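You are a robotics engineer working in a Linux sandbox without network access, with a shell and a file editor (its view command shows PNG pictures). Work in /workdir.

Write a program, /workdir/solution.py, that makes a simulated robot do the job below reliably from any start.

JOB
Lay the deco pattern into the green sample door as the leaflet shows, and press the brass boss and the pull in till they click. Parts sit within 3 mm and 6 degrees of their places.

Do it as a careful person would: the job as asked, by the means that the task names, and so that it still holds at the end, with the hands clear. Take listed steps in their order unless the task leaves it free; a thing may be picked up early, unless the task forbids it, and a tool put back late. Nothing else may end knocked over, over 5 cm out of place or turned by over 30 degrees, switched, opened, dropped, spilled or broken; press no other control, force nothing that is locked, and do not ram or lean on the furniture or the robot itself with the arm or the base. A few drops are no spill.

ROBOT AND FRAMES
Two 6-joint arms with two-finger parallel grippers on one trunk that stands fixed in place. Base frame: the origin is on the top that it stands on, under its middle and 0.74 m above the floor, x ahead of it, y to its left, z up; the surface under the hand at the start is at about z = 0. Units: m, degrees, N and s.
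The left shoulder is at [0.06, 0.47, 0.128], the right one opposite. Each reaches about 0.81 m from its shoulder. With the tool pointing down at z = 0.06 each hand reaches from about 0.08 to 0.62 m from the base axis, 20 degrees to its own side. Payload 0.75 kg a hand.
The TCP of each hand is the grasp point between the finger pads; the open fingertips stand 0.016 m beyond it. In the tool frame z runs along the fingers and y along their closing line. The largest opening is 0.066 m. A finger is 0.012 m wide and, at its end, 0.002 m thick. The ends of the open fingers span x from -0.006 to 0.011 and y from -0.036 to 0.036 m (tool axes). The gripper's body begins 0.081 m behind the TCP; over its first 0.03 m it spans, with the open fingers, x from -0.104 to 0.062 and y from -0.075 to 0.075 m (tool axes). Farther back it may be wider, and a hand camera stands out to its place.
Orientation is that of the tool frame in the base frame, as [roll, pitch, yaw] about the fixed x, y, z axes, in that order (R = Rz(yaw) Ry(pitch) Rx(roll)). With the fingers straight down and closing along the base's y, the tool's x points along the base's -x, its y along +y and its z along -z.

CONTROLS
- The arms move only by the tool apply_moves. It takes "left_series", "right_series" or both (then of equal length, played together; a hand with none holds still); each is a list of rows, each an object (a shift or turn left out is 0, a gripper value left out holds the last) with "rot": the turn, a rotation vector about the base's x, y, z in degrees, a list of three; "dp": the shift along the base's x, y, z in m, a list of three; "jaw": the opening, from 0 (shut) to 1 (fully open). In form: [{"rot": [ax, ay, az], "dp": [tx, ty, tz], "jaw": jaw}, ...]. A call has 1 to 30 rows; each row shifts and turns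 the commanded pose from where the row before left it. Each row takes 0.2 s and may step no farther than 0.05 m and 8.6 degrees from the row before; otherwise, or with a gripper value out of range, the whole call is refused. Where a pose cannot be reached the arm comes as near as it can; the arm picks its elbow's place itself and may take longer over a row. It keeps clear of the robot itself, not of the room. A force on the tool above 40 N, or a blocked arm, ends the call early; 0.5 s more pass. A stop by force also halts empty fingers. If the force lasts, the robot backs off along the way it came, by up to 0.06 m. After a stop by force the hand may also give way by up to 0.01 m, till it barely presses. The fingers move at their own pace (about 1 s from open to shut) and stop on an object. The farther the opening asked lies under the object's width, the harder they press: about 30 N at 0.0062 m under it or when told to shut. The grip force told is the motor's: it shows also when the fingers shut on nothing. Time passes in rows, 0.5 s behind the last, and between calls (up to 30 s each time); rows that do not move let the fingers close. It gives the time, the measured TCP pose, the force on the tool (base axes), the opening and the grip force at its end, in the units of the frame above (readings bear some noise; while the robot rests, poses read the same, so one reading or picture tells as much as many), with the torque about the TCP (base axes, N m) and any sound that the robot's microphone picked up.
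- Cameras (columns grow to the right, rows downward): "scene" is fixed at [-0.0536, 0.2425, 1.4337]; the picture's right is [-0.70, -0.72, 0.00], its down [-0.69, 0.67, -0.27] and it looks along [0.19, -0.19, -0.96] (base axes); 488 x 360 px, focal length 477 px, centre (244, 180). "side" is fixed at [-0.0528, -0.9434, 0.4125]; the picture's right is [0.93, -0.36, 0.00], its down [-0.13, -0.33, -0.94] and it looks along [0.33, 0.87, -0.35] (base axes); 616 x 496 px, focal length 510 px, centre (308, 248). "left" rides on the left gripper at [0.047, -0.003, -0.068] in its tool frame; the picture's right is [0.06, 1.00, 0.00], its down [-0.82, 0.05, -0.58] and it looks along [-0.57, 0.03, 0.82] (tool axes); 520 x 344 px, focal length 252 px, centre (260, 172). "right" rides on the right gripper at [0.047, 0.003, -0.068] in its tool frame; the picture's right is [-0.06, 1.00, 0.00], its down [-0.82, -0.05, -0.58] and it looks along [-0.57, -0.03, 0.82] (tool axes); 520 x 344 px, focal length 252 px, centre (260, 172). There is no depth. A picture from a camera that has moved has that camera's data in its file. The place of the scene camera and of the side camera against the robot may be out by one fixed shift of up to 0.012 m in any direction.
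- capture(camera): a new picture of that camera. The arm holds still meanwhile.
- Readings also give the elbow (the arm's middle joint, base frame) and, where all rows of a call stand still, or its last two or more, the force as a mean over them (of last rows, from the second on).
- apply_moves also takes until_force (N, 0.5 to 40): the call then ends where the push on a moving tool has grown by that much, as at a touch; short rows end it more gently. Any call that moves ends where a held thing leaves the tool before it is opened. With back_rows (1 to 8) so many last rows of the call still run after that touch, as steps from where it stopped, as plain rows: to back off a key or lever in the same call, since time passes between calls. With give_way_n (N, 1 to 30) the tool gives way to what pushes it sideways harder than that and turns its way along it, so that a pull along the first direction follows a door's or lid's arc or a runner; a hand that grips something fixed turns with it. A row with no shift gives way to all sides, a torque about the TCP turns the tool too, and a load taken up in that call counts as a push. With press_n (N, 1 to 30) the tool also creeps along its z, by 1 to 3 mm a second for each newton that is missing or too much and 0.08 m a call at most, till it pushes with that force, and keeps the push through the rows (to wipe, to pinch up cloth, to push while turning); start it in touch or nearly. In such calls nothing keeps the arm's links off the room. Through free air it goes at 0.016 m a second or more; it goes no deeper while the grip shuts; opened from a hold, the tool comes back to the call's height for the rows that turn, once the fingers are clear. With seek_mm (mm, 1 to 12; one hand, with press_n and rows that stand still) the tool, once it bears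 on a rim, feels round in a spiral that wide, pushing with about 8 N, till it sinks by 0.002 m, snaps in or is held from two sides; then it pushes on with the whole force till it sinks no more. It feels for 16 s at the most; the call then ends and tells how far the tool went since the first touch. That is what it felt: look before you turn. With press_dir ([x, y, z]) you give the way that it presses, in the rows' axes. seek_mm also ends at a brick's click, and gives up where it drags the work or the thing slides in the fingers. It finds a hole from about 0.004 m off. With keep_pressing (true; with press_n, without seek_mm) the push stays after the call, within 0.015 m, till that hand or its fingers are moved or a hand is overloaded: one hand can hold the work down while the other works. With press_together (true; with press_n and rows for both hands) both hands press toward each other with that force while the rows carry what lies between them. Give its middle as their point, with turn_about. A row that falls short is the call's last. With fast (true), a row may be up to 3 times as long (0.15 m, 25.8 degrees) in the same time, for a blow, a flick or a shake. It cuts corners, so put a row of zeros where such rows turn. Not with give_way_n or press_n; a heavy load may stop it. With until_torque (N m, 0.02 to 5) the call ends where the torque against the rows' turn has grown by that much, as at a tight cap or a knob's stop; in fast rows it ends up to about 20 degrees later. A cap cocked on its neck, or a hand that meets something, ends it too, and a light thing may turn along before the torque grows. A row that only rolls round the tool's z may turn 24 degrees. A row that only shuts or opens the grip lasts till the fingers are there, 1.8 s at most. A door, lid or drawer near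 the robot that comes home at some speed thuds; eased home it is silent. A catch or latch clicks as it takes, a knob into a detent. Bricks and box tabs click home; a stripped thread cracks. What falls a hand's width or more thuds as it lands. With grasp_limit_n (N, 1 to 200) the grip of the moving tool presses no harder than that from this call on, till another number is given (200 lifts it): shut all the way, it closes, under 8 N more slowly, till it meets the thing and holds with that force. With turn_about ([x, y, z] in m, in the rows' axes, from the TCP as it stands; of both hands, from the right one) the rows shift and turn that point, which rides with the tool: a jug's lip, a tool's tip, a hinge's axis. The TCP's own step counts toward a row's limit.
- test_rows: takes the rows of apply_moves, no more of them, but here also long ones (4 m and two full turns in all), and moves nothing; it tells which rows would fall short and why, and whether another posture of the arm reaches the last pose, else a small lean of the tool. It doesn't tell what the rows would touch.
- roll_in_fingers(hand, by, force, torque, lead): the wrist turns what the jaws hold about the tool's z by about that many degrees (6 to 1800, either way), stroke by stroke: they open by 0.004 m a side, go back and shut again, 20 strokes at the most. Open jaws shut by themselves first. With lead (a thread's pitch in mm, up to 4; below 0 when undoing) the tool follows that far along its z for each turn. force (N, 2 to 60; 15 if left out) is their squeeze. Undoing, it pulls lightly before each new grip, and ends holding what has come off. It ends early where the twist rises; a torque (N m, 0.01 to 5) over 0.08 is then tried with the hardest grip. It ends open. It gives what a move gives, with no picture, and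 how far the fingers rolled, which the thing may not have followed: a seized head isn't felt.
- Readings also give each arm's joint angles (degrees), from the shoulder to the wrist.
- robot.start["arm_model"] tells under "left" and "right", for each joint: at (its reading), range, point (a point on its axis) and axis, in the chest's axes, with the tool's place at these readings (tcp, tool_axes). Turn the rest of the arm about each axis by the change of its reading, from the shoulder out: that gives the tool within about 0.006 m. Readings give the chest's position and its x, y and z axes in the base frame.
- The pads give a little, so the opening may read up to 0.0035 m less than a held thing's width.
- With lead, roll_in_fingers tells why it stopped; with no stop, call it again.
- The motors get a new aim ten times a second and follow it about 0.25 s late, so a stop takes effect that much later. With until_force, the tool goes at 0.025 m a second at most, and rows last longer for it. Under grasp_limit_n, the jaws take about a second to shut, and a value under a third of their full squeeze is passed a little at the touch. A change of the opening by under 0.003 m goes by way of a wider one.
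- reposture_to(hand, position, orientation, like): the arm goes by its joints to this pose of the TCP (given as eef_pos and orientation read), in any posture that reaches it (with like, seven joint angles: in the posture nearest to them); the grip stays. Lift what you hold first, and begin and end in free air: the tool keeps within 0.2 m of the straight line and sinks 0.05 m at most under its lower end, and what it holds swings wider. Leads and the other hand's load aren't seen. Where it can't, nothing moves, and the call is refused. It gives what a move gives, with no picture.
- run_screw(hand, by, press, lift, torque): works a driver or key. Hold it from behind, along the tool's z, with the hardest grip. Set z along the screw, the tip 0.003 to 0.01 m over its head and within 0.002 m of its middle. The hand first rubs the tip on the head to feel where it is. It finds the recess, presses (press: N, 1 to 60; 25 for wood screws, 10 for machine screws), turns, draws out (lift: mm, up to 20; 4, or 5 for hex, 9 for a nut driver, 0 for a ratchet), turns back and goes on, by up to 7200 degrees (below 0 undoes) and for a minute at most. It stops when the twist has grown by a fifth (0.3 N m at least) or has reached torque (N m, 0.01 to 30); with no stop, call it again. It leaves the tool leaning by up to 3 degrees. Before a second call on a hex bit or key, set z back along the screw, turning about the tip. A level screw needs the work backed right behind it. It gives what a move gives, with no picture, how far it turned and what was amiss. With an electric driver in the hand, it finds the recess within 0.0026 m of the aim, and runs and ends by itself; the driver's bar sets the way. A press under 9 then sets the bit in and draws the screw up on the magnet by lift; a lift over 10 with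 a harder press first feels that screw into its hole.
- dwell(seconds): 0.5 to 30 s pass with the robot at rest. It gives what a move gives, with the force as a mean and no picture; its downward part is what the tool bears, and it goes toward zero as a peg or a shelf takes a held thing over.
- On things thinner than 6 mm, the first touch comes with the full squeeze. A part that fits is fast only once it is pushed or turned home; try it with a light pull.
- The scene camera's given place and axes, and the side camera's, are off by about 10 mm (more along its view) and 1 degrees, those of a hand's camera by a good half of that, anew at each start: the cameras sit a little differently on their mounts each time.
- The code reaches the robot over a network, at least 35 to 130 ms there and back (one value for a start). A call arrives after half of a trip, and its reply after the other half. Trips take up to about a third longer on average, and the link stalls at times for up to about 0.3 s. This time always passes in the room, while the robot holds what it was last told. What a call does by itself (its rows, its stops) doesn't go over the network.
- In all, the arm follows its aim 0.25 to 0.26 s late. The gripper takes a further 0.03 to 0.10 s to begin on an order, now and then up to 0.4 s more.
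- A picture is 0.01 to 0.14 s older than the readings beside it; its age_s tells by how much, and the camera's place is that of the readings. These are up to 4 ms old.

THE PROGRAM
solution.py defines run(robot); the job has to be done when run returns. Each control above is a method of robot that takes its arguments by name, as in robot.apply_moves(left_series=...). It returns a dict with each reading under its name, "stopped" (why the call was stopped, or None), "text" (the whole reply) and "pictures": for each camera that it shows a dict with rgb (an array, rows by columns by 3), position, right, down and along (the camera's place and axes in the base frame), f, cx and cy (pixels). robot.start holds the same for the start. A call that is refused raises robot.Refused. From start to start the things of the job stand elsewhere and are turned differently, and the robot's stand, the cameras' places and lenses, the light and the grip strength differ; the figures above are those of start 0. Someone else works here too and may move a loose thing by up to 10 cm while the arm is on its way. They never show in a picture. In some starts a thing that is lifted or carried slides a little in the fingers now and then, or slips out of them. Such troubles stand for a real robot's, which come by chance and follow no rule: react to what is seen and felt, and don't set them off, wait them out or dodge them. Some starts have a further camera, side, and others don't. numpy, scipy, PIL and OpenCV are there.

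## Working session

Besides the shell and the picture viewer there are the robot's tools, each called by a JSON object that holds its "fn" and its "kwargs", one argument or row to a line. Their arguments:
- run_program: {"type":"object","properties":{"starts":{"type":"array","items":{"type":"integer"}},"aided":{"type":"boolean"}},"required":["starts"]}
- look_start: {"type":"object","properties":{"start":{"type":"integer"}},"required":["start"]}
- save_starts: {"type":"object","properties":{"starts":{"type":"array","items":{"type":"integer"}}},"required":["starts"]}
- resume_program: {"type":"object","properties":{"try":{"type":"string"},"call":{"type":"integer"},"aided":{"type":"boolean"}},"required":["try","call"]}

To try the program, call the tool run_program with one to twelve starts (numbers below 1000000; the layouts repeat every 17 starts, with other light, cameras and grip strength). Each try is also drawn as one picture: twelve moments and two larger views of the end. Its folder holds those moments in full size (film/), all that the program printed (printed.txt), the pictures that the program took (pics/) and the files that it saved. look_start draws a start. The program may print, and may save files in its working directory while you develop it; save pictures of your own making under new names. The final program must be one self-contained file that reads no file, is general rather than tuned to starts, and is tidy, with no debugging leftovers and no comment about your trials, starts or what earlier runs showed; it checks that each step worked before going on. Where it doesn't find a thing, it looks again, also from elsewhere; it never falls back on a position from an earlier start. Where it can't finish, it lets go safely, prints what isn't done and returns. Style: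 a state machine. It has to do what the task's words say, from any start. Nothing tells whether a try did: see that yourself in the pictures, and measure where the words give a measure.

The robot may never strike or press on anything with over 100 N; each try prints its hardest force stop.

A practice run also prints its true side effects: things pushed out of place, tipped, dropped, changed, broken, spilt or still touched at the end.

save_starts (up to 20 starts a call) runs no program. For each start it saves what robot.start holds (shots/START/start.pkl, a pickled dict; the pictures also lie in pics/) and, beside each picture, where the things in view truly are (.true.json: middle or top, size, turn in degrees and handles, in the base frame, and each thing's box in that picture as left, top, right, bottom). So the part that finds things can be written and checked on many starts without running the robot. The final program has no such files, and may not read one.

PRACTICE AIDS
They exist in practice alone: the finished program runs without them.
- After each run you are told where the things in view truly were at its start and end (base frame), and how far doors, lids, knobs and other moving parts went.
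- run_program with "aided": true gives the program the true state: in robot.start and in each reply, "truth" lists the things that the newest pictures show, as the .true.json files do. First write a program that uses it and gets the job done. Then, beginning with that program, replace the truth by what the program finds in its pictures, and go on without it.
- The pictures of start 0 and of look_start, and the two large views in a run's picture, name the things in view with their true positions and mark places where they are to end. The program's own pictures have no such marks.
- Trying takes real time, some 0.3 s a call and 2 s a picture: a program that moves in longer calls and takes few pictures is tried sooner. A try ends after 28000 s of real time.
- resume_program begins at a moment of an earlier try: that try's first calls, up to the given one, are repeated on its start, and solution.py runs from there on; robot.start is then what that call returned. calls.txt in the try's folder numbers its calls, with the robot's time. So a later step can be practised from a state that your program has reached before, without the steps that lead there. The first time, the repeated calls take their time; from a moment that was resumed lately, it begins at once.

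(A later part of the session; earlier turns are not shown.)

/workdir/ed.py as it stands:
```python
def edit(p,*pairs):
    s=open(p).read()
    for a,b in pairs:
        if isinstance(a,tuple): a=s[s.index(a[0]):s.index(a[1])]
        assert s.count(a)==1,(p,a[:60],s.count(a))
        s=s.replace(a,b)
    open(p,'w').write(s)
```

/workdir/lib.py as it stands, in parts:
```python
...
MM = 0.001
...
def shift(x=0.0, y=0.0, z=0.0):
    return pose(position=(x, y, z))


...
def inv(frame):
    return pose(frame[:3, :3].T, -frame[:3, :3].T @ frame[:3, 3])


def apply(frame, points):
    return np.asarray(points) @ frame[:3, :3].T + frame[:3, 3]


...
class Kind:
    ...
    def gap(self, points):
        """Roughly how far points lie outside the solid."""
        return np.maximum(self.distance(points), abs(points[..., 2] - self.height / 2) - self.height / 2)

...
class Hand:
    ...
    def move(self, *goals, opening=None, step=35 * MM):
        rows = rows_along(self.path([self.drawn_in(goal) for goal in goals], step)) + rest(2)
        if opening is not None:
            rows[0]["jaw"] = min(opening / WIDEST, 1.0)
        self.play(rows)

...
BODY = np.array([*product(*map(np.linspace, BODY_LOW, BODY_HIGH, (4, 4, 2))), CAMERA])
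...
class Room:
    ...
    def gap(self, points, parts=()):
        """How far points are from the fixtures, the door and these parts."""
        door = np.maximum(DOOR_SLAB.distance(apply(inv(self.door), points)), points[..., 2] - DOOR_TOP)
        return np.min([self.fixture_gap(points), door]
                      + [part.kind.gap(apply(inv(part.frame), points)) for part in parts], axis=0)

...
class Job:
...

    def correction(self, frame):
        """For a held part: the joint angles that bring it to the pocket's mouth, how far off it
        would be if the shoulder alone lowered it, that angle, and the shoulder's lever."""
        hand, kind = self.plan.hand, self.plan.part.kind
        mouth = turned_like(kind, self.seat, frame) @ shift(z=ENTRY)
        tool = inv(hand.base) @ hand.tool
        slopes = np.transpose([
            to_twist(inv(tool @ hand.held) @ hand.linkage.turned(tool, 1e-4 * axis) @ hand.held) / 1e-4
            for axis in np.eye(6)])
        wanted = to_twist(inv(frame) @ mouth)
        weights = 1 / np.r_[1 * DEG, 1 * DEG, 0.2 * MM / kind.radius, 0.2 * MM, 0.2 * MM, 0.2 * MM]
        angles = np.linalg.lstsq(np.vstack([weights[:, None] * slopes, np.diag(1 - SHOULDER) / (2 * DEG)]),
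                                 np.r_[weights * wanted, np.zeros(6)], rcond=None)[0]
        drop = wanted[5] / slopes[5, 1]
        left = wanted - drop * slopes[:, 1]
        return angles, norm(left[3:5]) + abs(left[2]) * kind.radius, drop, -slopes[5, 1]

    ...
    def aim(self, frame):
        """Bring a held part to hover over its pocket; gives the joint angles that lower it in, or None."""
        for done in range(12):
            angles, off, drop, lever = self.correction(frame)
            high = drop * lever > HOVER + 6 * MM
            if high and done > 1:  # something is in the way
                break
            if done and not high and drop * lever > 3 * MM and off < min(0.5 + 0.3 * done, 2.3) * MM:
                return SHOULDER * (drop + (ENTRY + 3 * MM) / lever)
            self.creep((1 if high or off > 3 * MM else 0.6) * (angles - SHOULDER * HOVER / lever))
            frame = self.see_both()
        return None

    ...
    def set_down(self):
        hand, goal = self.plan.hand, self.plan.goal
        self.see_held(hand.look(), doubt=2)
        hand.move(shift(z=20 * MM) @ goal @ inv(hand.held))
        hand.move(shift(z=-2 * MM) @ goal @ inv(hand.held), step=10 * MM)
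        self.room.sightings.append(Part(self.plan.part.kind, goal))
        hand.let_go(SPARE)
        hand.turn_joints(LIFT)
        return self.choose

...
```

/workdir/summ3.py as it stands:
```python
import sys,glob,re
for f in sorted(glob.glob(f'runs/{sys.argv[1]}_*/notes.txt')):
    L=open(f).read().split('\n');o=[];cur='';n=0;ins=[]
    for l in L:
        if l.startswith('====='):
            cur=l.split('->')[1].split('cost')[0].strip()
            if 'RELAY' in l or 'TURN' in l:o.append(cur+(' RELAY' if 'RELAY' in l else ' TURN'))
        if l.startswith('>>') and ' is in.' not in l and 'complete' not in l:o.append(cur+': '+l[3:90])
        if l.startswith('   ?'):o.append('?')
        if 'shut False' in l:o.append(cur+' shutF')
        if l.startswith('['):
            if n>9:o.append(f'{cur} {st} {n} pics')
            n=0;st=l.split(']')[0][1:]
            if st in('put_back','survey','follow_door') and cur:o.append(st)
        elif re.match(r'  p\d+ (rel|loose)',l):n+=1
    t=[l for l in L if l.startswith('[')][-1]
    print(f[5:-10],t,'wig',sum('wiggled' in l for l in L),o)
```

```bash
cd /workdir; python - <<'E'
from ed import edit
edit('src/60_job.py',
("""    def correction(self, frame):
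""","""    def has_room(self, frame):
        \"\"\"Whether the gripper's body stays clear with the held part at this pose, however it has slid.\"\"\"
        body = apply(frame @ inv(self.plan.hand.held), BODY)
        return min(self.room.gap(body).min(), body[:, 2].min()) > 0

    def correction(self, frame):
"""),
("""            if high and done > 1:  # something is in the way
""","""            if high and done > 1 or not self.has_room(self.plan.goal):  # something is in the way
"""),
("""        hand.move(shift(z=20 * MM) @ goal @ inv(hand.held))
        hand.move(shift(z=-2 * MM) @ goal @ inv(hand.held), step=10 * MM)
""","""        tool = goal @ (inv(hand.held) if self.has_room(goal) else self.plan.hold)
        hand.move(shift(z=20 * MM) @ tool)
        hand.move(shift(z=-2 * MM) @ tool, step=10 * MM)
"""))
E
./mk.sh; awk 'length>110' lib.py; python -c "
for s in range(400,412):print(s,s%17,end='; ')"
```

```text
400 9; 401 10; 402 11; 403 12; 404 13; 405 14; 406 15; 407 16; 408 0; 409 1; 410 2; 411 3; 
```

{"fn": "run_program", "kwargs": {
  "starts": [397,398,399,400,401,402,403,404,405,406,407,408],
  "aided": true
}}

```text
start 397: the program ran to its end; ended at 881 s after 590 calls; force stops 0; side effects: none; picture: runs/017_start397/film.png
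truly, at the start (base frame, m): gold half ring middle [0.519, 0.132, 0.009], turned 57.0 degrees; gold half ring middle [0.506, -0.394, 0.009], turned 96.0 degrees; long teal arc middle [0.314, -0.358, 0.009], turned -64.0 degrees; long teal arc middle [0.417, 0.386, 0.009], turned -82.0 degrees; long cream arc middle [0.56, 0.274, 0.009], turned 127.0 degrees; long cream arc middle [0.381, -0.543, 0.009], turned 93.0 degrees; short green arc middle [0.274, 0.357, 0.009], turned 113.0 degrees; short green arc middle [0.096, 0.079, 0.009], turned -88.0 degrees; short green arc middle [0.516, -0.258, 0.009], turned -12.0 degrees; short green arc middle [0.187, -0.35, 0.009], turned 53.0 degrees; orange diamond middle [0.371, 0.176, 0.009], turned -87.0 degrees; orange diamond middle [0.226, -0.51, 0.009], turned 150.0 degrees; round brass boss middle [0.494, -0.145, 0.011], turned 104.0 degrees; brass tab pull middle [0.474, -0.091, 0.015], turned 10.0 degrees; sample door middle [0.3, -0.09, 0.012], turned -90.0 degrees; leaflet middle [0.685, -0.102, 0.133], turned -92.0 degrees
truly, at the end (base frame, m): gold half ring middle [0.3, -0.06, 0.025], turned 0.0 degrees; gold half ring middle [0.299, -0.121, 0.025], turned 179.0 degrees; long teal arc middle [0.375, -0.091, 0.025], turned -90.0 degrees; long teal arc middle [0.225, -0.09, 0.025], turned 90.0 degrees; long cream arc middle [0.3, -0.016, 0.025], turned 0.0 degrees; long cream arc middle [0.3, -0.166, 0.025], turned 180.0 degrees; short green arc middle [0.381, 0.037, 0.025], turned 135.0 degrees; short green arc middle [0.218, 0.037, 0.025], turned -135.0 degrees; short green arc middle [0.381, -0.217, 0.025], turned 45.0 degrees; short green arc middle [0.218, -0.217, 0.025], turned -45.0 degrees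; orange diamond middle [0.299, 0.045, 0.025], turned -90.0 degrees; orange diamond middle [0.299, -0.225, 0.025], turned 90.0 degrees; round brass boss middle [0.3, -0.09, 0.027], turned 103.0 degrees; brass tab pull middle [0.413, -0.142, 0.031], turned 90.0 degrees
The pattern is complete.

start 398: the program ran to its end; ended at 848 s after 569 calls; force stops 0; side effects: none; picture: runs/017_start398/film.png
truly, at the start (base frame, m): gold half ring middle [0.523, 0.183, 0.009], turned -69.0 degrees; gold half ring middle [0.382, -0.529, 0.009], turned 105.0 degrees; long teal arc middle [0.223, -0.565, 0.009], turned 152.0 degrees; long teal arc middle [0.375, 0.321, 0.009], turned 2.0 degrees; long cream arc middle [0.331, 0.225, 0.009], turned -158.0 degrees; long cream arc middle [0.254, -0.404, 0.009], turned 89.0 degrees; short green arc middle [0.561, 0.319, 0.009], turned -69.0 degrees; short green arc middle [0.179, 0.275, 0.009], turned 117.0 degrees; short green arc middle [0.355, -0.336, 0.009], turned -75.0 degrees; short green arc middle [0.551, -0.389, 0.009], turned -111.0 degrees; orange diamond middle [0.088, 0.267, 0.009], turned -77.0 degrees; orange diamond middle [0.049, -0.229, 0.009], turned -174.0 degrees; round brass boss middle [0.507, 0.06, 0.011], turned -6.0 degrees; brass tab pull middle [0.436, -0.321, 0.015], turned -86.0 degrees; sample door middle [0.3, -0.09, 0.012], turned -90.0 degrees; leaflet middle [0.683, -0.05, 0.133], turned -91.0 degrees
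truly, at the end (base frame, m): gold half ring middle [0.301, -0.059, 0.025], turned 0.0 degrees; gold half ring middle [0.3, -0.121, 0.025], turned -180.0 degrees; long teal arc middle [0.375, -0.091, 0.025], turned -90.0 degrees; long teal arc middle [0.225, -0.089, 0.025], turned 90.0 degrees; long cream arc middle [0.3, -0.015, 0.025], turned 0.0 degrees; long cream arc middle [0.3, -0.165, 0.025], turned 180.0 degrees; short green arc middle [0.219, 0.036, 0.025], turned -135.0 degrees; short green arc middle [0.382, 0.036, 0.025], turned 136.0 degrees; short green arc middle [0.381, -0.217, 0.025], turned 45.0 degrees; short green arc middle [0.219, -0.217, 0.025], turned -45.0 degrees; orange diamond middle [0.299, 0.045, 0.025], turned -89.0 degrees; orange diamond middle [0.3, -0.225, 0.025], turned 90.0 degrees; round brass boss middle [0.3, -0.09, 0.027], turned -36.0 degrees; brass tab pull middle [0.414, -0.142, 0.031], turned -90.0 degrees
The pattern is complete.

start 399: the program ran to its end; ended at 845 s after 562 calls; force stops 0; side effects: none; picture: runs/017_start399/film.png
truly, at the start (base frame, m): gold half ring middle [0.236, 0.281, 0.009], turned 87.0 degrees; gold half ring middle [0.503, -0.279, 0.009], turned -135.0 degrees; long teal arc middle [0.352, -0.508, 0.009], turned 179.0 degrees; long teal arc middle [0.557, 0.472, 0.009], turned -61.0 degrees; long cream arc middle [0.241, 0.433, 0.009], turned -91.0 degrees; long cream arc middle [0.374, -0.302, 0.009], turned -91.0 degrees; short green arc middle [0.545, 0.313, 0.009], turned 0.0 degrees; short green arc middle [0.102, 0.228, 0.009], turned -70.0 degrees; short green arc middle [0.205, -0.218, 0.009], turned 34.0 degrees; short green arc middle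 [0.263, -0.399, 0.009], turned 69.0 degrees; orange diamond middle [0.482, 0.208, 0.009], turned 74.0 degrees; orange diamond middle [0.119, -0.338, 0.009], turned -126.0 degrees; round brass boss middle [0.32, 0.307, 0.011], turned 5.0 degrees; brass tab pull middle [0.273, -0.295, 0.015], turned -128.0 degrees
truly, at the end (base frame, m): gold half ring middle [0.3, 0.041, 0.025], turned 0.0 degrees; gold half ring middle [0.3, -0.021, 0.025], turned -180.0 degrees; long teal arc middle [0.375, 0.009, 0.025], turned -90.0 degrees; long teal arc middle [0.225, 0.011, 0.025], turned 90.0 degrees; long cream arc middle [0.3, 0.085, 0.025], turned 0.0 degrees; long cream arc middle [0.3, -0.065, 0.025], turned -180.0 degrees; short green arc middle [0.381, 0.137, 0.025], turned 135.0 degrees; short green arc middle [0.219, 0.136, 0.025], turned -135.0 degrees; short green arc middle [0.219, -0.116, 0.025], turned -45.0 degrees; short green arc middle [0.381, -0.117, 0.025], turned 45.0 degrees; orange diamond middle [0.299, 0.145, 0.025], turned 90.0 degrees; orange diamond middle [0.3, -0.125, 0.025], turned 90.0 degrees; round brass boss middle [0.3, 0.01, 0.027], turned -54.0 degrees; brass tab pull middle [0.413, -0.042, 0.031], turned -91.0 degrees
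The pattern is complete.

start 400: the program ran to its end; ended at 1080 s after 662 calls; force stops 0; side effects: none; picture: runs/017_start400/film.png
truly, at the start (base frame, m): gold half ring middle [0.13, 0.177, 0.009], turned 144.0 degrees; gold half ring middle [0.285, -0.361, 0.009], turned 66.0 degrees; long teal arc middle [0.232, -0.583, 0.009], turned -59.0 degrees; long teal arc middle [0.376, 0.425, 0.009], turned -44.0 degrees; long cream arc middle [0.321, 0.238, 0.009], turned -93.0 degrees; long cream arc middle [0.093, -0.313, 0.009], turned 54.0 degrees; short green arc middle [0.5, -0.05, 0.009], turned -108.0 degrees; short green arc middle [0.611, 0.297, 0.009], turned -123.0 degrees; short green arc middle [0.542, -0.154, 0.009], turned 81.0 degrees; short green arc middle [0.441, -0.525, 0.009], turned 134.0 degrees; orange diamond middle [0.154, 0.291, 0.009], turned 8.0 degrees; orange diamond middle [0.483, -0.373, 0.009], turned 11.0 degrees; round brass boss middle [0.511, 0.225, 0.011], turned -108.0 degrees; brass tab pull middle [0.517, -0.307, 0.015], turned 168.0 degrees; sample door middle [0.3, -0.09, 0.012], turned -90.0 degrees; leaflet middle [0.685, -0.105, 0.133], turned -87.0 degrees
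truly, at the end (base frame, m): gold half ring middle [0.3, -0.06, 0.025], turned -1.0 degrees; gold half ring middle [0.3, -0.121, 0.025], turned -179.0 degrees; long teal arc middle [0.375, -0.09, 0.025], turned -90.0 degrees; long teal arc middle [0.225, -0.089, 0.025], turned 90.0 degrees; long cream arc middle [0.3, -0.015, 0.025], turned 0.0 degrees; long cream arc middle [0.3, -0.166, 0.025], turned 180.0 degrees; short green arc middle [0.218, 0.036, 0.025], turned -135.0 degrees; short green arc middle [0.381, 0.037, 0.025], turned 135.0 degrees; short green arc middle [0.381, -0.217, 0.025], turned 45.0 degrees; short green arc middle [0.218, -0.217, 0.025], turned -44.0 degrees; orange diamond middle [0.299, 0.045, 0.025], turned 90.0 degrees; orange diamond middle [0.3, -0.225, 0.025], turned 90.0 degrees; round brass boss middle [0.3, -0.09, 0.027], turned -138.0 degrees; brass tab pull middle [0.414, -0.142, 0.031], turned -90.0 degrees
The pattern is complete.

start 401: the program ran to its end; ended at 1044 s after 653 calls; force stops 0; side effects: none; picture: runs/017_start401/film.png
truly, at the start (base frame, m): gold half ring middle [0.035, 0.235, 0.009], turned -14.0 degrees; gold half ring middle [0.402, -0.389, 0.009], turned 176.0 degrees; long teal arc middle [0.103, -0.209, 0.009], turned -166.0 degrees; long teal arc middle [0.285, 0.36, 0.009], turned -28.0 degrees; long cream arc middle [0.505, 0.084, 0.009], turned 33.0 degrees; long cream arc middle [0.277, -0.24, 0.009], turned -37.0 degrees; short green arc middle [0.327, 0.597, 0.009], turned 177.0 degrees; short green arc middle [0.52, 0.258, 0.009], turned -115.0 degrees; short green arc middle [0.105, -0.073, 0.009], turned -113.0 degrees; short green arc middle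 [0.24, -0.359, 0.009], turned 157.0 degrees; orange diamond middle [0.296, 0.48, 0.009], turned 178.0 degrees; orange diamond middle [0.513, -0.182, 0.009], turned -92.0 degrees; round brass boss middle [0.501, 0.444, 0.011], turned -30.0 degrees; brass tab pull middle [0.542, -0.018, 0.015], turned 79.0 degrees; sample door middle [0.3, 0.06, 0.012], turned -90.0 degrees; right-hand model door middle [0.374, -0.89, 0.042], turned -90.0 degrees
truly, at the end (base frame, m): gold half ring middle [0.299, 0.091, 0.025], turned 1.0 degrees; gold half ring middle [0.3, 0.029, 0.025], turned 180.0 degrees; long teal arc middle [0.225, 0.06, 0.025], turned 90.0 degrees; long teal arc middle [0.374, 0.06, 0.025], turned -90.0 degrees; long cream arc middle [0.299, 0.135, 0.025], turned 0.0 degrees; long cream arc middle [0.3, -0.016, 0.025], turned 180.0 degrees; short green arc middle [0.381, 0.187, 0.025], turned 135.0 degrees; short green arc middle [0.218, 0.187, 0.025], turned -135.0 degrees; short green arc middle [0.219, -0.067, 0.025], turned -45.0 degrees; short green arc middle [0.381, -0.067, 0.025], turned 45.0 degrees; orange diamond middle [0.299, 0.195, 0.025], turned 90.0 degrees; orange diamond middle [0.3, -0.076, 0.025], turned -90.0 degrees; round brass boss middle [0.3, 0.06, 0.027], turned -92.0 degrees; brass tab pull middle [0.413, 0.008, 0.031], turned 90.0 degrees; right-hand model door middle [0.374, -0.89, 0.042], turned -90.0 degrees
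The pattern is complete.

start 402: the program ran to its end; ended at 880 s after 565 calls; force stops 0; side effects: none; picture: runs/017_start402/film.png
truly, at the start (base frame, m): gold half ring middle [0.12, 0.339, 0.009], turned -176.0 degrees; gold half ring middle [0.256, -0.418, 0.009], turned -81.0 degrees; long teal arc middle [0.186, -0.238, 0.009], turned -134.0 degrees; long teal arc middle [0.438, 0.367, 0.009], turned -179.0 degrees; long cream arc middle [0.468, 0.239, 0.009], turned 107.0 degrees; long cream arc middle [0.479, -0.143, 0.009], turned 126.0 degrees; short green arc middle [0.466, 0.072, 0.009], turned 83.0 degrees; short green arc middle [0.175, 0.575, 0.009], turned -69.0 degrees; short green arc middle [0.509, -0.304, 0.009], turned -50.0 degrees; short green arc middle [0.065, -0.31, 0.009], turned -4.0 degrees; orange diamond middle [0.347, 0.459, 0.009], turned -112.0 degrees; orange diamond middle [0.311, -0.21, 0.009], turned -24.0 degrees; round brass boss middle [0.252, 0.312, 0.011], turned -91.0 degrees; brass tab pull middle [0.072, -0.161, 0.015], turned 143.0 degrees
truly, at the end (base frame, m): gold half ring middle [0.25, 0.091, 0.025], turned 0.0 degrees; gold half ring middle [0.251, 0.029, 0.025], turned -180.0 degrees; long teal arc middle [0.325, 0.059, 0.025], turned -90.0 degrees; long teal arc middle [0.175, 0.061, 0.025], turned 90.0 degrees; long cream arc middle [0.25, 0.135, 0.025], turned 0.0 degrees; long cream arc middle [0.251, -0.015, 0.025], turned -180.0 degrees; short green arc middle [0.168, 0.187, 0.025], turned -135.0 degrees; short green arc middle [0.331, 0.187, 0.025], turned 135.0 degrees; short green arc middle [0.331, -0.067, 0.025], turned 46.0 degrees; short green arc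 middle [0.168, -0.066, 0.025], turned -45.0 degrees; orange diamond middle [0.25, 0.196, 0.025], turned -90.0 degrees; orange diamond middle [0.25, -0.075, 0.025], turned -90.0 degrees; round brass boss middle [0.25, 0.06, 0.027], turned -120.0 degrees; brass tab pull middle [0.363, 0.008, 0.031], turned 90.0 degrees; left-hand model door middle [0.404, -0.925, 0.042], turned -90.0 degrees
The pattern is complete.

start 403: the program ran to its end; ended at 848 s after 568 calls; force stops 0; side effects: none; picture: runs/017_start403/film.png
truly, at the start (base frame, m): gold half ring middle [0.475, 0.29, 0.009], turned -11.0 degrees; gold half ring middle [0.227, -0.458, 0.009], turned 5.0 degrees; long teal arc middle [0.162, -0.229, 0.009], turned 141.0 degrees; long teal arc middle [0.33, 0.369, 0.009], turned 103.0 degrees; long cream arc middle [0.065, 0.213, 0.009], turned -83.0 degrees; long cream arc middle [0.475, -0.231, 0.009], turned -78.0 degrees; short green arc middle [0.5, 0.03, 0.009], turned -3.0 degrees; short green arc middle [0.156, 0.307, 0.009], turned 171.0 degrees; short green arc middle [0.376, -0.226, 0.009], turned 12.0 degrees; short green arc middle [0.253, -0.367, 0.009], turned -63.0 degrees; orange diamond middle [0.612, 0.299, 0.009], turned 76.0 degrees; orange diamond middle [0.403, -0.32, 0.009], turned 90.0 degrees; round brass boss middle [0.279, 0.234, 0.011], turned 6.0 degrees; brass tab pull middle [0.513, -0.063, 0.015], turned 77.0 degrees; sample door middle [0.3, 0.01, 0.012], turned -90.0 degrees; leaflet middle [0.682, -0.034, 0.133], turned -92.0 degrees
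truly, at the end (base frame, m): gold half ring middle [0.3, 0.041, 0.025], turned 0.0 degrees; gold half ring middle [0.3, -0.021, 0.025], turned -180.0 degrees; long teal arc middle [0.225, 0.01, 0.025], turned 90.0 degrees; long teal arc middle [0.375, 0.01, 0.025], turned -90.0 degrees; long cream arc middle [0.299, 0.086, 0.025], turned 0.0 degrees; long cream arc middle [0.3, -0.065, 0.025], turned -180.0 degrees; short green arc middle [0.218, 0.137, 0.025], turned -135.0 degrees; short green arc middle [0.381, 0.137, 0.025], turned 134.0 degrees; short green arc middle [0.381, -0.117, 0.025], turned 46.0 degrees; short green arc middle [0.218, -0.117, 0.025], turned -45.0 degrees; orange diamond middle [0.299, 0.145, 0.025], turned 90.0 degrees; orange diamond middle [0.3, -0.126, 0.025], turned 90.0 degrees; round brass boss middle [0.3, 0.01, 0.027], turned 36.0 degrees; brass tab pull middle [0.413, -0.042, 0.031], turned 90.0 degrees; right-hand model door middle [0.374, -0.94, 0.042], turned -90.0 degrees
The pattern is complete.

start 404: the program ran to its end; ended at 935 s after 612 calls; force stops 0; side effects: none; picture: runs/017_start404/film.png
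truly, at the start (base frame, m): gold half ring middle [0.254, 0.273, 0.009], turned -81.0 degrees; gold half ring middle [0.422, -0.317, 0.009], turned -85.0 degrees; long teal arc middle [0.072, -0.265, 0.009], turned 135.0 degrees; long teal arc middle [0.44, 0.311, 0.009], turned 90.0 degrees; long cream arc middle [0.606, 0.291, 0.009], turned 123.0 degrees; long cream arc middle [0.525, -0.324, 0.009], turned 142.0 degrees; short green arc middle [0.496, 0.15, 0.009], turned 69.0 degrees; short green arc middle [0.02, 0.126, 0.009], turned -172.0 degrees; short green arc middle [0.508, -0.027, 0.009], turned -171.0 degrees; short green arc middle [0.24, -0.326, 0.009], turned -25.0 degrees; orange diamond middle [0.349, 0.325, 0.009], turned -17.0 degrees; orange diamond middle [0.228, -0.408, 0.009], turned 124.0 degrees; round brass boss middle [0.258, 0.373, 0.011], turned 44.0 degrees; brass tab pull middle [0.33, -0.52, 0.015], turned -66.0 degrees; sample door middle [0.3, 0.01, 0.012], turned -90.0 degrees; leaflet middle [0.698, -0.04, 0.133], turned -95.0 degrees
truly, at the end (base frame, m): gold half ring middle [0.299, 0.041, 0.025], turned 1.0 degrees; gold half ring middle [0.301, -0.02, 0.025], turned -180.0 degrees; long teal arc middle [0.225, 0.009, 0.025], turned 90.0 degrees; long teal arc middle [0.375, 0.011, 0.025], turned -90.0 degrees; long cream arc middle [0.299, 0.085, 0.025], turned 0.0 degrees; long cream arc middle [0.3, -0.065, 0.025], turned 180.0 degrees; short green arc middle [0.381, 0.138, 0.025], turned 135.0 degrees; short green arc middle [0.218, 0.137, 0.025], turned -135.0 degrees; short green arc middle [0.218, -0.116, 0.025], turned -45.0 degrees; short green arc middle [0.381, -0.116, 0.025], turned 45.0 degrees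; orange diamond middle [0.299, 0.145, 0.025], turned -90.0 degrees; orange diamond middle [0.3, -0.125, 0.025], turned 90.0 degrees; round brass boss middle [0.3, 0.01, 0.027], turned 45.0 degrees; brass tab pull middle [0.414, -0.042, 0.031], turned 90.0 degrees; right-hand model door middle [0.374, -0.94, 0.042], turned -90.0 degrees
The pattern is complete.

start 405: the program ran to its end; ended at 1199 s after 755 calls; force stops 0; side effects: none; picture: runs/017_start405/film.png
truly, at the start (base frame, m): gold half ring middle [0.538, 0.397, 0.009], turned 93.0 degrees; gold half ring middle [0.537, -0.436, 0.009], turned 79.0 degrees; long teal arc middle [0.261, -0.41, 0.009], turned -75.0 degrees; long teal arc middle [0.258, 0.42, 0.009], turned -165.0 degrees; long cream arc middle [0.353, 0.311, 0.009], turned 86.0 degrees; long cream arc middle [0.375, -0.434, 0.009], turned -14.0 degrees; short green arc middle [0.239, 0.197, 0.009], turned 141.0 degrees; short green arc middle [0.524, 0.267, 0.009], turned 24.0 degrees; short green arc middle [0.509, -0.058, 0.009], turned 170.0 degrees; short green arc middle [0.392, -0.53, 0.009], turned 95.0 degrees; orange diamond middle [0.505, 0.074, 0.009], turned 119.0 degrees; orange diamond middle [0.497, -0.231, 0.009], turned -119.0 degrees; round brass boss middle [0.423, 0.19, 0.011], turned -89.0 degrees; brass tab pull middle [0.463, -0.34, 0.015], turned -84.0 degrees; sample door middle [0.3, -0.09, 0.012], turned -90.0 degrees; leaflet middle [0.697, -0.146, 0.133], turned -90.0 degrees
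truly, at the end (base frame, m): gold half ring middle [0.299, -0.059, 0.025], turned 0.0 degrees; gold half ring middle [0.3, -0.121, 0.025], turned -180.0 degrees; long teal arc middle [0.375, -0.09, 0.025], turned -90.0 degrees; long teal arc middle [0.225, -0.089, 0.025], turned 90.0 degrees; long cream arc middle [0.3, -0.016, 0.025], turned 0.0 degrees; long cream arc middle [0.3, -0.166, 0.025], turned -180.0 degrees; short green arc middle [0.381, -0.217, 0.025], turned 45.0 degrees; short green arc middle [0.219, 0.036, 0.025], turned -135.0 degrees; short green arc middle [0.381, 0.037, 0.025], turned 135.0 degrees; short green arc middle [0.218, -0.217, 0.025], turned -45.0 degrees; orange diamond middle [0.299, 0.045, 0.025], turned 91.0 degrees; orange diamond middle [0.299, -0.225, 0.025], turned -90.0 degrees; round brass boss middle [0.3, -0.09, 0.027], turned -119.0 degrees; brass tab pull middle [0.413, -0.142, 0.031], turned -90.0 degrees
The pattern is complete.

start 406: the program ran to its end; ended at 1104 s after 690 calls; force stops 0; side effects: none; picture: runs/017_start406/film.png
truly, at the start (base frame, m): gold half ring middle [0.518, 0.046, 0.009], turned -65.0 degrees; gold half ring middle [0.418, -0.45, 0.009], turned -76.0 degrees; long teal arc middle [0.14, -0.259, 0.009], turned -9.0 degrees; long teal arc middle [0.536, 0.341, 0.009], turned 68.0 degrees; long cream arc middle [0.349, 0.312, 0.009], turned -55.0 degrees; long cream arc middle [0.34, -0.317, 0.009], turned 89.0 degrees; short green arc middle [0.162, 0.274, 0.009], turned 48.0 degrees; short green arc middle [0.395, 0.441, 0.009], turned 131.0 degrees; short green arc middle [0.519, -0.395, 0.009], turned 119.0 degrees; short green arc middle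 [0.318, -0.495, 0.009], turned 127.0 degrees; orange diamond middle [0.221, 0.448, 0.009], turned 12.0 degrees; orange diamond middle [0.244, -0.409, 0.009], turned 111.0 degrees; round brass boss middle [0.304, 0.218, 0.011], turned -91.0 degrees; brass tab pull middle [0.443, -0.286, 0.015], turned 99.0 degrees; sample door middle [0.3, 0.01, 0.012], turned -90.0 degrees; leaflet middle [0.703, 0.063, 0.133], turned -91.0 degrees
truly, at the end (base frame, m): gold half ring middle [0.299, 0.04, 0.025], turned 0.0 degrees; gold half ring middle [0.3, -0.021, 0.025], turned -179.0 degrees; long teal arc middle [0.225, 0.009, 0.025], turned 90.0 degrees; long teal arc middle [0.375, 0.01, 0.025], turned -89.0 degrees; long cream arc middle [0.299, 0.085, 0.025], turned 0.0 degrees; long cream arc middle [0.3, -0.065, 0.025], turned -180.0 degrees; short green arc middle [0.218, 0.137, 0.025], turned -135.0 degrees; short green arc middle [0.381, 0.137, 0.025], turned 135.0 degrees; short green arc middle [0.381, -0.117, 0.025], turned 44.0 degrees; short green arc middle [0.219, -0.117, 0.025], turned -45.0 degrees; orange diamond middle [0.299, 0.145, 0.025], turned 90.0 degrees; orange diamond middle [0.3, -0.126, 0.025], turned 90.0 degrees; round brass boss middle [0.3, 0.01, 0.027], turned -62.0 degrees; brass tab pull middle [0.413, -0.042, 0.031], turned 90.0 degrees
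The pattern is complete.

start 407: the program ran to its end; ended at 862 s after 566 calls; force stops 0; side effects: none; picture: runs/017_start407/film.png
truly, at the start (base frame, m): gold half ring middle [0.155, 0.188, 0.009], turned 161.0 degrees; gold half ring middle [0.514, -0.586, 0.009], turned -2.0 degrees; long teal arc middle [0.281, -0.359, 0.009], turned 37.0 degrees; long teal arc middle [0.533, 0.189, 0.009], turned -105.0 degrees; long cream arc middle [0.508, -0.11, 0.009], turned 71.0 degrees; long cream arc middle [0.534, -0.423, 0.009], turned 170.0 degrees; short green arc middle [0.396, 0.363, 0.009], turned -84.0 degrees; short green arc middle [0.329, 0.228, 0.009], turned 169.0 degrees; short green arc middle [0.364, -0.588, 0.009], turned 139.0 degrees; short green arc middle [0.591, -0.294, 0.009], turned 73.0 degrees; orange diamond middle [0.108, 0.33, 0.009], turned -43.0 degrees; orange diamond middle [0.406, -0.45, 0.009], turned 149.0 degrees; round brass boss middle [0.465, 0.439, 0.011], turned -172.0 degrees; brass tab pull middle [0.516, -0.234, 0.015], turned 11.0 degrees
truly, at the end (base frame, m): gold half ring middle [0.299, -0.059, 0.025], turned 1.0 degrees; gold half ring middle [0.3, -0.121, 0.025], turned -179.0 degrees; long teal arc middle [0.375, -0.09, 0.025], turned -90.0 degrees; long teal arc middle [0.225, -0.089, 0.025], turned 90.0 degrees; long cream arc middle [0.301, -0.014, 0.025], turned 0.0 degrees; long cream arc middle [0.299, -0.165, 0.025], turned 180.0 degrees; short green arc middle [0.218, 0.037, 0.025], turned -135.0 degrees; short green arc middle [0.381, 0.037, 0.025], turned 135.0 degrees; short green arc middle [0.219, -0.216, 0.025], turned -45.0 degrees; short green arc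 middle [0.381, -0.217, 0.025], turned 45.0 degrees; orange diamond middle [0.3, 0.046, 0.025], turned -91.0 degrees; orange diamond middle [0.3, -0.225, 0.025], turned 90.0 degrees; round brass boss middle [0.3, -0.09, 0.027], turned 128.0 degrees; brass tab pull middle [0.414, -0.142, 0.031], turned 90.0 degrees
The pattern is complete.

start 408: the program ran to its end; ended at 934 s after 583 calls; force stops 0; side effects: none; picture: runs/017_start408/film.png
truly, at the start (base frame, m): gold half ring middle [0.094, 0.189, 0.009], turned 156.0 degrees; gold half ring middle [0.485, -0.242, 0.009], turned 73.0 degrees; long teal arc middle [0.097, -0.315, 0.009], turned 176.0 degrees; long teal arc middle [0.533, 0.232, 0.009], turned 34.0 degrees; long cream arc middle [0.405, 0.355, 0.009], turned 67.0 degrees; long cream arc middle [0.536, -0.371, 0.009], turned 173.0 degrees; short green arc middle [0.298, 0.187, 0.009], turned 29.0 degrees; short green arc middle [0.201, 0.312, 0.009], turned -152.0 degrees; short green arc middle [0.293, -0.346, 0.009], turned -94.0 degrees; short green arc middle [0.214, -0.354, 0.009], turned 103.0 degrees; orange diamond middle [0.192, 0.16, 0.009], turned -175.0 degrees; orange diamond middle [0.351, -0.499, 0.009], turned -90.0 degrees; round brass boss middle [0.432, 0.072, 0.011], turned -72.0 degrees; brass tab pull middle [0.471, -0.071, 0.015], turned -1.0 degrees; sample door middle [0.25, -0.09, 0.012], turned -90.0 degrees; leaflet middle [0.652, -0.083, 0.133], turned -88.0 degrees
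truly, at the end (base frame, m): gold half ring middle [0.25, -0.059, 0.025], turned -1.0 degrees; gold half ring middle [0.25, -0.121, 0.025], turned 180.0 degrees; long teal arc middle [0.325, -0.091, 0.025], turned -90.0 degrees; long teal arc middle [0.175, -0.089, 0.025], turned 90.0 degrees; long cream arc middle [0.25, -0.014, 0.025], turned 0.0 degrees; long cream arc middle [0.25, -0.166, 0.025], turned 180.0 degrees; short green arc middle [0.168, 0.037, 0.025], turned -135.0 degrees; short green arc middle [0.331, 0.037, 0.025], turned 135.0 degrees; short green arc middle [0.168, -0.217, 0.025], turned -45.0 degrees; short green arc middle [0.331, -0.217, 0.025], turned 45.0 degrees; orange diamond middle [0.249, 0.045, 0.025], turned -90.0 degrees; orange diamond middle [0.25, -0.225, 0.025], turned -90.0 degrees; round brass boss middle [0.25, -0.09, 0.027], turned -71.0 degrees; brass tab pull middle [0.364, -0.142, 0.031], turned 90.0 degrees
The pattern is complete.
```

```bash
cd /workdir; python summ3.py 017
```

```text
017_start397 [finish] call 588 t=874 cpu=168 wig 3 ['long teal arc (far): Trouble: stopped in row 1 (right hand): the held thing left the tool; the commanded pos', 'long teal arc (far): The long teal arc has slipped out.', 'long teal arc (far): Looking for the long teal arc.', 'short green arc (far right) grasp 10 pics']
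017_start398 [finish] call 567 t=841 cpu=159 wig 4 []
017_start399 [finish] call 560 t=838 cpu=161 wig 3 []
017_start400 [finish] call 660 t=1074 cpu=260 wig 5 ['gold half ring (right): Trouble: stopped in row 10 (right hand): the held thing left the tool; the commanded po', 'gold half ring (right): The gold half ring has slipped out.', 'gold half ring (right): Looking for the gold half ring.', 'gold half ring (right): Looking for the gold half ring.', 'gold half ring (right): Trouble: stopped in row 6 (right hand): the held thing left the tool; the commanded pos', 'gold half ring (right): The gold half ring has slipped out.', 'gold half ring (right): Looking for the gold half ring.', 'gold half ring (right): Trouble: stopped in row 6 (right hand): the held thing left the tool; the commanded pos', 'gold half ring (right): The gold half ring has slipped out.', 'gold half ring (right): Looking for the gold half ring.', 'brass tab pull (far edge): Trouble: stopped in row 11 (right hand): the held thing left the tool; the commanded po', 'brass tab pull (far edge): The brass tab pull has slipped out.', 'brass tab pull (far edge): Looking for the brass tab pull.']
017_start401 [finish] call 651 t=1038 cpu=253 wig 5 ['round brass boss (middle): Trouble: stopped in row 11 (left hand): the held thing left the tool; the commanded pos', 'round brass boss (middle): The round brass boss has slipped out.', 'round brass boss (middle): Looking for the round brass boss.', 'long teal arc (near): Looking for the long teal arc.', 'short green arc (far right): Trouble: stopped in row 10 (right hand): the held thing left the tool; the commanded po', 'short green arc (far right): The short green arc has slipped out.', 'short green arc (far right): Looking for the short green arc.', 'short green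 arc (far right): Trouble: stopped in row 9 (right hand): the held thing left the tool; the commanded pos', 'short green arc (far right): The short green arc has slipped out.', 'short green arc (far right): Looking for the short green arc.', 'brass tab pull (far edge) insert 11 pics']
017_start402 [finish] call 563 t=872 cpu=166 wig 3 []
017_start403 [finish] call 566 t=841 cpu=159 wig 4 []
017_start404 [finish] call 610 t=928 cpu=171 wig 8 ["short green arc (far left): The short green arc (far left) isn't in yet.", 'orange diamond (left) insert 10 pics', 'brass tab pull (far edge) insert 13 pics']
017_start405 [finish] call 753 t=1191 cpu=276 wig 5 ['long teal arc (near): Looking for the long teal arc.', 'long teal arc (near) RELAY', '?', '?', 'long teal arc (near) RELAY', '?', '?', 'long teal arc (near) RELAY', '?', '?', 'long teal arc (near) RELAY', '?', '?', 'long teal arc (near) RELAY', '?', '?', 'long teal arc (near) RELAY', '?', '?', 'long teal arc (near) RELAY', 'long teal arc (near): Trouble: stopped in row 6 (left hand): the held thing left the tool; the commanded pose', 'long teal arc (near): The long teal arc has slipped out.', 'long teal arc (near): Looking for the long teal arc.', 'long teal arc (near) RELAY', 'long teal arc (near): Looking for the long teal arc.', 'long teal arc (near) RELAY', '?', '?', '?', '?', '?', '?', 'short green arc (far left): Trouble: stopped in row 1 (left hand): the held thing left the tool; the commanded pose', 'short green arc (far left): The short green arc has slipped out.', 'short green arc (far left): Looking for the short green arc.', 'short green arc (far left) TURN', 'short green arc (far left): Trouble: stopped in row 14 (left hand): the held thing left the tool; the commanded pos', 'short green arc (far left): The short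 green arc has slipped out.', 'short green arc (far left): Looking for the short green arc.']
017_start406 [finish] call 688 t=1098 cpu=242 wig 6 ['gold half ring (left): Trouble: stopped in row 11 (left hand): the held thing left the tool; the commanded pos', 'gold half ring (left): The gold half ring has slipped out.', 'gold half ring (left): Looking for the gold half ring.', 'gold half ring (left) TURN', 'gold half ring (left): Trouble: stopped in row 6 (right hand): the held thing left the tool; the commanded pos', 'gold half ring (left): The gold half ring has slipped out.', 'gold half ring (left): Looking for the gold half ring.', 'long cream arc (left): Looking for the long cream arc.', 'long cream arc (left): Trouble: stopped in row 6 (left hand): the held thing left the tool; the commanded pose', 'long cream arc (left): The long cream arc has slipped out.', 'long cream arc (left): Looking for the long cream arc.']
017_start407 [finish] call 564 t=856 cpu=171 wig 2 ['short green arc (near left): Looking for the short green arc.']
017_start408 [finish] call 581 t=927 cpu=194 wig 3 ['gold half ring (left): Looking for the gold half ring.', '?', '?', 'long cream arc (right): Trouble: stopped in row 1 (right hand): the held thing left the tool; the commanded pos', 'long cream arc (right): The long cream arc has slipped out.', 'long cream arc (right): Looking for the long cream arc.', 'long cream arc (right) TURN']
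```

```bash
cd /workdir; awk '/long teal arc \(near\)/{c++} c>=1' runs/017_start405/notes.txt | head -120 | cut -c1-210
```

```text
===== left long teal arc -> long teal arc (near) cost 2.1 at (263, 420, 9, 'tilt 0', 0.61) lean -10 sway 0  polar [-1.26  0.53  0.11 -0.51]
[approach] call 245 t=366 cpu=83
  p82 loose q 0.85 n 240 tool-aim [ -0.1   0.1  -0.4  10.5  -0.5 -82.3] (262, 420, 9, 'tilt 0') (array([258., 420.,   9.]), -165.0, 0)
  p82 loose q 0.83 n 135 tool-aim [ -34.1 -176.6    2.2  -34.5   11.1  121.3] (261, 420, 11, 'tilt 178')
[grasp] call 251 t=378 cpu=85
  p83 loose q 0.13 n 228 tool-aim [  0.7  -0.4   3.    5.3   0.4 -31.5] (265, 420, 9, 'tilt 0')
[look_around] call 254 t=383 cpu=85
>> Looking for the long teal arc.
  p86 TRUTH [([0.183, 0.469, 0.009], 1), ([0.182, 0.47, 0.009], 0)] KNOWN [(184, 469, 9, 'tilt 0', 0.6)]
[choose] call 263 t=404 cpu=103
===== left long teal arc -> long teal arc (near) cost 8.6 at (184, 469, 9, 'tilt 0', 0.6) lean 28 sway 0 RELAY polar [-0.17  0.29  0.07 -0.02]
[approach] call 263 t=404 cpu=104
   ? 264 left hand would fall short: ro (row 15: the arm would meet the robot's body; short by 0.004 m and 0.0 degrees; no clear posture reaches the l
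   ? 265 left hand would fall short: ro (row 15: the arm would meet the robot's body; short by 0.004 m and 0.0 degrees; no clear posture reaches the l
[choose] call 265 t=404 cpu=104
===== left long teal arc -> long teal arc (near) cost 9.0 at (184, 469, 9, 'tilt 0', 0.6) lean 35 sway 0 RELAY polar [-0.17  0.31  0.06 -0.02]
[approach] call 265 t=404 cpu=105
   ? 266 left hand would fall short: ro (row 16: the arm would meet the robot's body; short by 0.023 m and 0.0 degrees; no clear posture reaches the l
   ? 267 left hand would fall short: ro (row 16: the arm would meet the robot's body; short by 0.023 m and 0.0 degrees; no clear posture reaches the l
[choose] call 267 t=404 cpu=105
===== left long teal arc -> long teal arc (near) cost 9.1 at (184, 469, 9, 'tilt 0', 0.6) lean 20 sway 8 RELAY polar [-1.43  0.41  0.08  0.19]
[approach] call 267 t=404 cpu=106
   ? 268 left hand would fall short: ro (row 15: the arm would meet the robot's body; short by 0.018 m and 0.0 degrees; no clear posture reaches the l
   ? 269 left hand would fall short: ro (row 15: the arm would meet the robot's body; short by 0.018 m and 0.0 degrees; no clear posture reaches the l
[choose] call 269 t=404 cpu=106
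===== left long teal arc -> long teal arc (near) cost 9.4 at (184, 469, 9, 'tilt 0', 0.6) lean 20 sway 0 RELAY polar [-1.43  0.41  0.08  0.19]
[approach] call 269 t=404 cpu=107
   ? 270 left hand would fall short: ro (row 15: the arm would meet the robot's body; short by 0.022 m and 0.0 degrees; no clear posture reaches the l
   ? 271 left hand would fall short: ro (row 15: the arm would meet the robot's body; short by 0.022 m and 0.0 degrees; no clear posture reaches the l
[choose] call 271 t=404 cpu=107
===== left long teal arc -> long teal arc (near) cost 9.6 at (184, 469, 9, 'tilt 0', 0.6) lean 28 sway 8 RELAY polar [-0.17  0.29  0.07 -0.02]
[approach] call 271 t=404 cpu=108
   ? 272 left hand would fall short: ro (row 15: the arm would meet the robot's body; short by 0.004 m and 0.0 degrees; no clear posture reaches the l
   ? 273 left hand would fall short: ro (row 15: the arm would meet the robot's body; short by 0.004 m and 0.0 degrees; no clear posture reaches the l
[choose] call 273 t=404 cpu=108
===== left long teal arc -> long teal arc (near) cost 9.6 at (184, 469, 9, 'tilt 0', 0.6) lean 28 sway 8 RELAY polar [-0.17  0.29  0.07 -0.02]
[approach] call 273 t=404 cpu=109
   ? 274 left hand would fall short: ro (row 15: the arm would meet the robot's body; short by 0.005 m and 0.0 degrees; no clear posture reaches the l
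   ? 275 left hand would fall short: ro (row 15: the arm would meet the robot's body; short by 0.005 m and 0.0 degrees; no clear posture reaches the l
[choose] call 275 t=404 cpu=109
===== left long teal arc -> long teal arc (near) cost 9.8 at (184, 469, 9, 'tilt 0', 0.6) lean -20 sway 8 RELAY polar [-1.62  0.32  0.09  0.77]
[approach] call 275 t=404 cpu=110
  p87 loose q 0.84 n 239 tool-aim [ -1.2  -0.3   0.1  12.7   3.4 -84.6] (184, 472, 10, 'tilt 0') (array([182., 470.,   9.]), -164.0, 0)
  p87 loose q 0.80 n 134 tool-aim [  39.6 -175.4    7.1  -37.9    3.   131.5] (185, 472, 11, 'tilt 178')
[grasp] call 279 t=425 cpu=111
  p88 loose q 0.82 n 226 tool-aim [  0.4  -0.6   0.3  -0.8  -0.4 -30.9] (184, 472, 10, 'tilt 0')
  p89 loose q 0.81 n 221 tool-aim [ 0.1  0.2  0.2 -0.9 -0.1 -4.9] (185, 472, 10, 'tilt 0')
  p90 loose q 0.82 n 225 tool-aim [0.2 0.2 0.1 0.4 0.3 0.1] (184, 472, 10, 'tilt 0')
  shut True 21.6
[carry] call 286 t=433 cpu=112
   ! 287 ['stopped in row 6 (left hand): the held thing left the tool; the commanded pose is now the measured one']
>> Trouble: stopped in row 6 (left hand): the held thing left the tool; the commanded pose is now the measured one
[recover] call 287 t=435 cpu=112
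>> The long teal arc has slipped out.
[look_around] call 288 t=436 cpu=112
>> Looking for the long teal arc.
  p93 TRUTH [([0.183, 0.469, 0.009], 1), ([0.186, 0.498, 0.009], 0)] KNOWN [(191, 499, 8, 'tilt 0', 0.88)]
[choose] call 297 t=457 cpu=124
===== left long teal arc -> long teal arc (near) cost 6.8 at (191, 499, 8, 'tilt 0', 0.88) lean 20 sway 0 RELAY polar [-1.43  0.41  0.08  0.19]
[approach] call 297 t=457 cpu=125
  p94 loose q 0.88 n 216 tool-aim [ -1.    0.6   0.1   6.1  -0.1 -85.3] (190, 498, 8, 'tilt 1') (array([186., 498.,   9.]), -164.0, 0)
  p94 loose q 0.87 n 112 tool-aim [ 33.2 176.2  13.6 -35.7  -5.  109.6] (190, 498, 9, 'tilt 180')
[grasp] call 301 t=466 cpu=126
  p95 loose q 0.87 n 214 tool-aim [ -0.3  -0.3  -0.4  -0.6  -1.1 -30.9] (190, 498, 9, 'tilt 1')
   ! 304 ["left hand out of reach, approached as far as the arm can: row 2 (row 2: the arm would meet the robot's body; short by 0.01 m and 0.0 degrees)"]
  p96 loose q 0.87 n 214 tool-aim [ -0.   -0.6  -0.4  -0.3  -0.7 -14.1] (190, 498, 9, 'tilt 1')
[look_around] call 306 t=473 cpu=127
>> Looking for the long teal arc.
  p99 TRUTH [([0.186, 0.498, 0.009], 0)] KNOWN [(191, 500, 9, 'tilt 0', 0.71)]
[choose] call 315 t=498 cpu=144
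===== left long teal arc -> long teal arc (near) cost 7.6 at (191, 500, 9, 'tilt 0', 0.71) lean 35 sway 0 RELAY polar [-0.04  0.31  0.06 -0.15]
[approach] call 315 t=498 cpu=145
  p100 loose q 0.89 n 231 tool-aim [ -0.7   1.4   0.4   9.6   0.3 -79. ] (190, 498, 8, 'tilt 0') (array([186., 498.,   9.]), -164.0, 0)
  p100 loose q 0.87 n 122 tool-aim [ -27.5 -176.7  -20.2  -39.9  -10.8   99.8] (189, 498, 5, 'tilt 179')
[grasp] call 319 t=508 cpu=147
  p101 loose q 0.91 n 208 tool-aim [  0.1  -0.5  -0.1  -2.8  -0.3 -34.4] (190, 499, 9, 'tilt 1')
  p102 loose q 0.86 n 209 tool-aim [ 0.2 -0.4  0.   0.5 -0.9 -4.6] (190, 499, 8, 'tilt 0')
  p103 loose q 0.86 n 201 tool-aim [ 0.  -0.3  0.  -0.3 -0.1 -0.4] (190, 498, 8, 'tilt 0')
  shut True 21.3
[carry] call 326 t=516 cpu=148
   ! 327 ["left hand out of reach, approached as far as the arm can: row 1 (row 1: the arm would meet the robot's body; short by 0.01 m and 0.0 degrees)"]
   ? 328 left hand would fall short: ro (row 1: the arm would meet the robot's body; short by 0.03 m and 0.0 degrees; another posture of the arm reach
   ? 329 left hand would fall short: ro (row 1: the arm would meet the robot's body; short by 0.03 m and 0.0 degrees; another posture of the arm reach
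   ? 330 left hand would fall short: ro (row 1: the arm would meet the robot's body; short by 0.03 m and 0.0 degrees; another posture of the arm reach
   ? 331 left hand would fall short: ro (row 1: the arm would meet the robot's body; short by 0.03 m and 0.0 degrees; another posture of the arm reach
   ? 332 left hand would fall short: ro (row 1: the arm would meet the robot's body; short by 0.03 m and 0.0 degrees; another posture of the arm reach
   ? 333 left hand would fall short: ro (row 1: the arm would meet the robot's body; short by 0.03 m and 0.0 degrees; another posture of the arm reach
   ! 334 ["left hand out of reach, approached as far as the arm can: row 1 (row 1: the arm would meet the robot's body; short by 0.03 m and 0.0 degrees)"]
[set_down] call 334 t=518 cpu=148
[choose] call 339 t=524 cpu=149
===== left long teal arc -> long teal arc (near) cost 2.1 at (260, 488, 9, 'tilt 0', 5.0) lean -10 sway 0  polar [-1.26  0.53  0.11 -0.51]
[approach] call 339 t=524 cpu=149
  p105 loose q 0.84 n 241 tool-aim [  0.1  -0.7   0.3   7.8  -0.7 -82.4] (263, 488, 9, 'tilt 0') (array([259., 488.,   9.]), 180.0, 0)
  p105 loose q 0.82 n 135 tool-aim [ 35.  176.4  -3.3 -31.4  10.5 122.3] (262, 488, 10, 'tilt 178')
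[grasp] call 344 t=529 cpu=150
  p106 loose q 0.84 n 230 tool-aim [  0.   -0.    0.    0.4  -0.2 -31.1] (264, 488, 9, 'tilt 1')
  p107 loose q 0.86 n 228 tool-aim [-0.3 -0.1 -0.2 -1.8  0.5 -4.9] (263, 489, 10, 'tilt 1')
  p108 loose q 0.87 n 226 tool-aim [-0.3 -0.2 -0.  -0.1 -0.6 -0.2] (263, 489, 10, 'tilt 1')
  shut True 21.0
[carry] call 351 t=537 cpu=152
[insert] call 355 t=547 cpu=152
  p109 rel [ 0.67  0.74  1.29  2.78 -4.77 38.28] off 9.08 drop 35.4 top 38.9 held [ 0.3  0.   0.9 -1.4 -0.1  0.9] q [0.8, 0.84, 0.79] 455 tz 64.0
  p110 rel [-0.04 -0.35 -0.17 -0.2  -3.05 13.08] off 3.05 drop 10.1 top 13.4 held [ 0.2 -0.1  1.  -1.2 -0.1  1.1] q [0.84, 0.85, 0.81] 344 tz 38.0
  p111 rel [-0.01  0.12  0.02 -1.55 -0.75 11.73] off 0.30 drop 8.7 top 11.9 held [ 0.1 -0.2  1.  -1.1 -0.2  1.2] q [0.83, 0.83, 0.81] 321 tz 37.0
  p112 rel [ 0.17 -0.64 -0.13  0.17 -0.16 -0.18] off 0.67 drop -3.2 top 0.4 held [-0.  -0.1  1.1 -1.1 -0.2  1.3] q [0.89, 0.91, 0.82] 241 tz 25.0
[release] call 362 t=555 cpu=154
[check] call 364 t=558 cpu=154
  p113 after [-0.    0.46 -0.31 -0.16 -0.47 -1.96] [ 0.81 -1.49] 0.85 0.85 clicked False (array([225., -89.,  25.]), 90.0, 0)
>> The long teal arc (near) is in.
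[choose] call 366 t=559 cpu=155
===== right long cream arc -> long cream arc (right) cost 2.1 at (377, -432, 9, 'tilt 0', 0.49) lean 0 sway 0  polar [0.87 0.39 0.11 2.47]
[approach] call 366 t=559 cpu=155
  p114 loose q 0.82 n 241 tool-aim [  0.1   0.1   0.7  11.8  -0.2 -80.2] (377, -433, 10, 'tilt 0') (array([ 375., -434.,    9.]), -14.0, 0)
  p114 loose q 0.80 n 135 tool-aim [  33.8 -176.5    3.   -37.9   -7.1  113.4] (377, -432, 11, 'tilt 178')
[grasp] call 373 t=573 cpu=158
  p115 loose q 0.83 n 220 tool-aim [  0.1  -0.3  -0.6   1.    1.  -30.7] (378, -433, 9, 'tilt 0')
  p116 loose q 0.81 n 217 tool-aim [ 0.1  0.2 -0.1 -0.3  0.6 -5.7] (378, -433, 10, 'tilt 0')
  p117 loose q 0.81 n 217 tool-aim [ 0.  -0.  -0.2  0.6 -0.3 -0. ] (378, -433, 10, 'tilt 0')
  shut True 20.7
[carry] call 380 t=582 cpu=159
```

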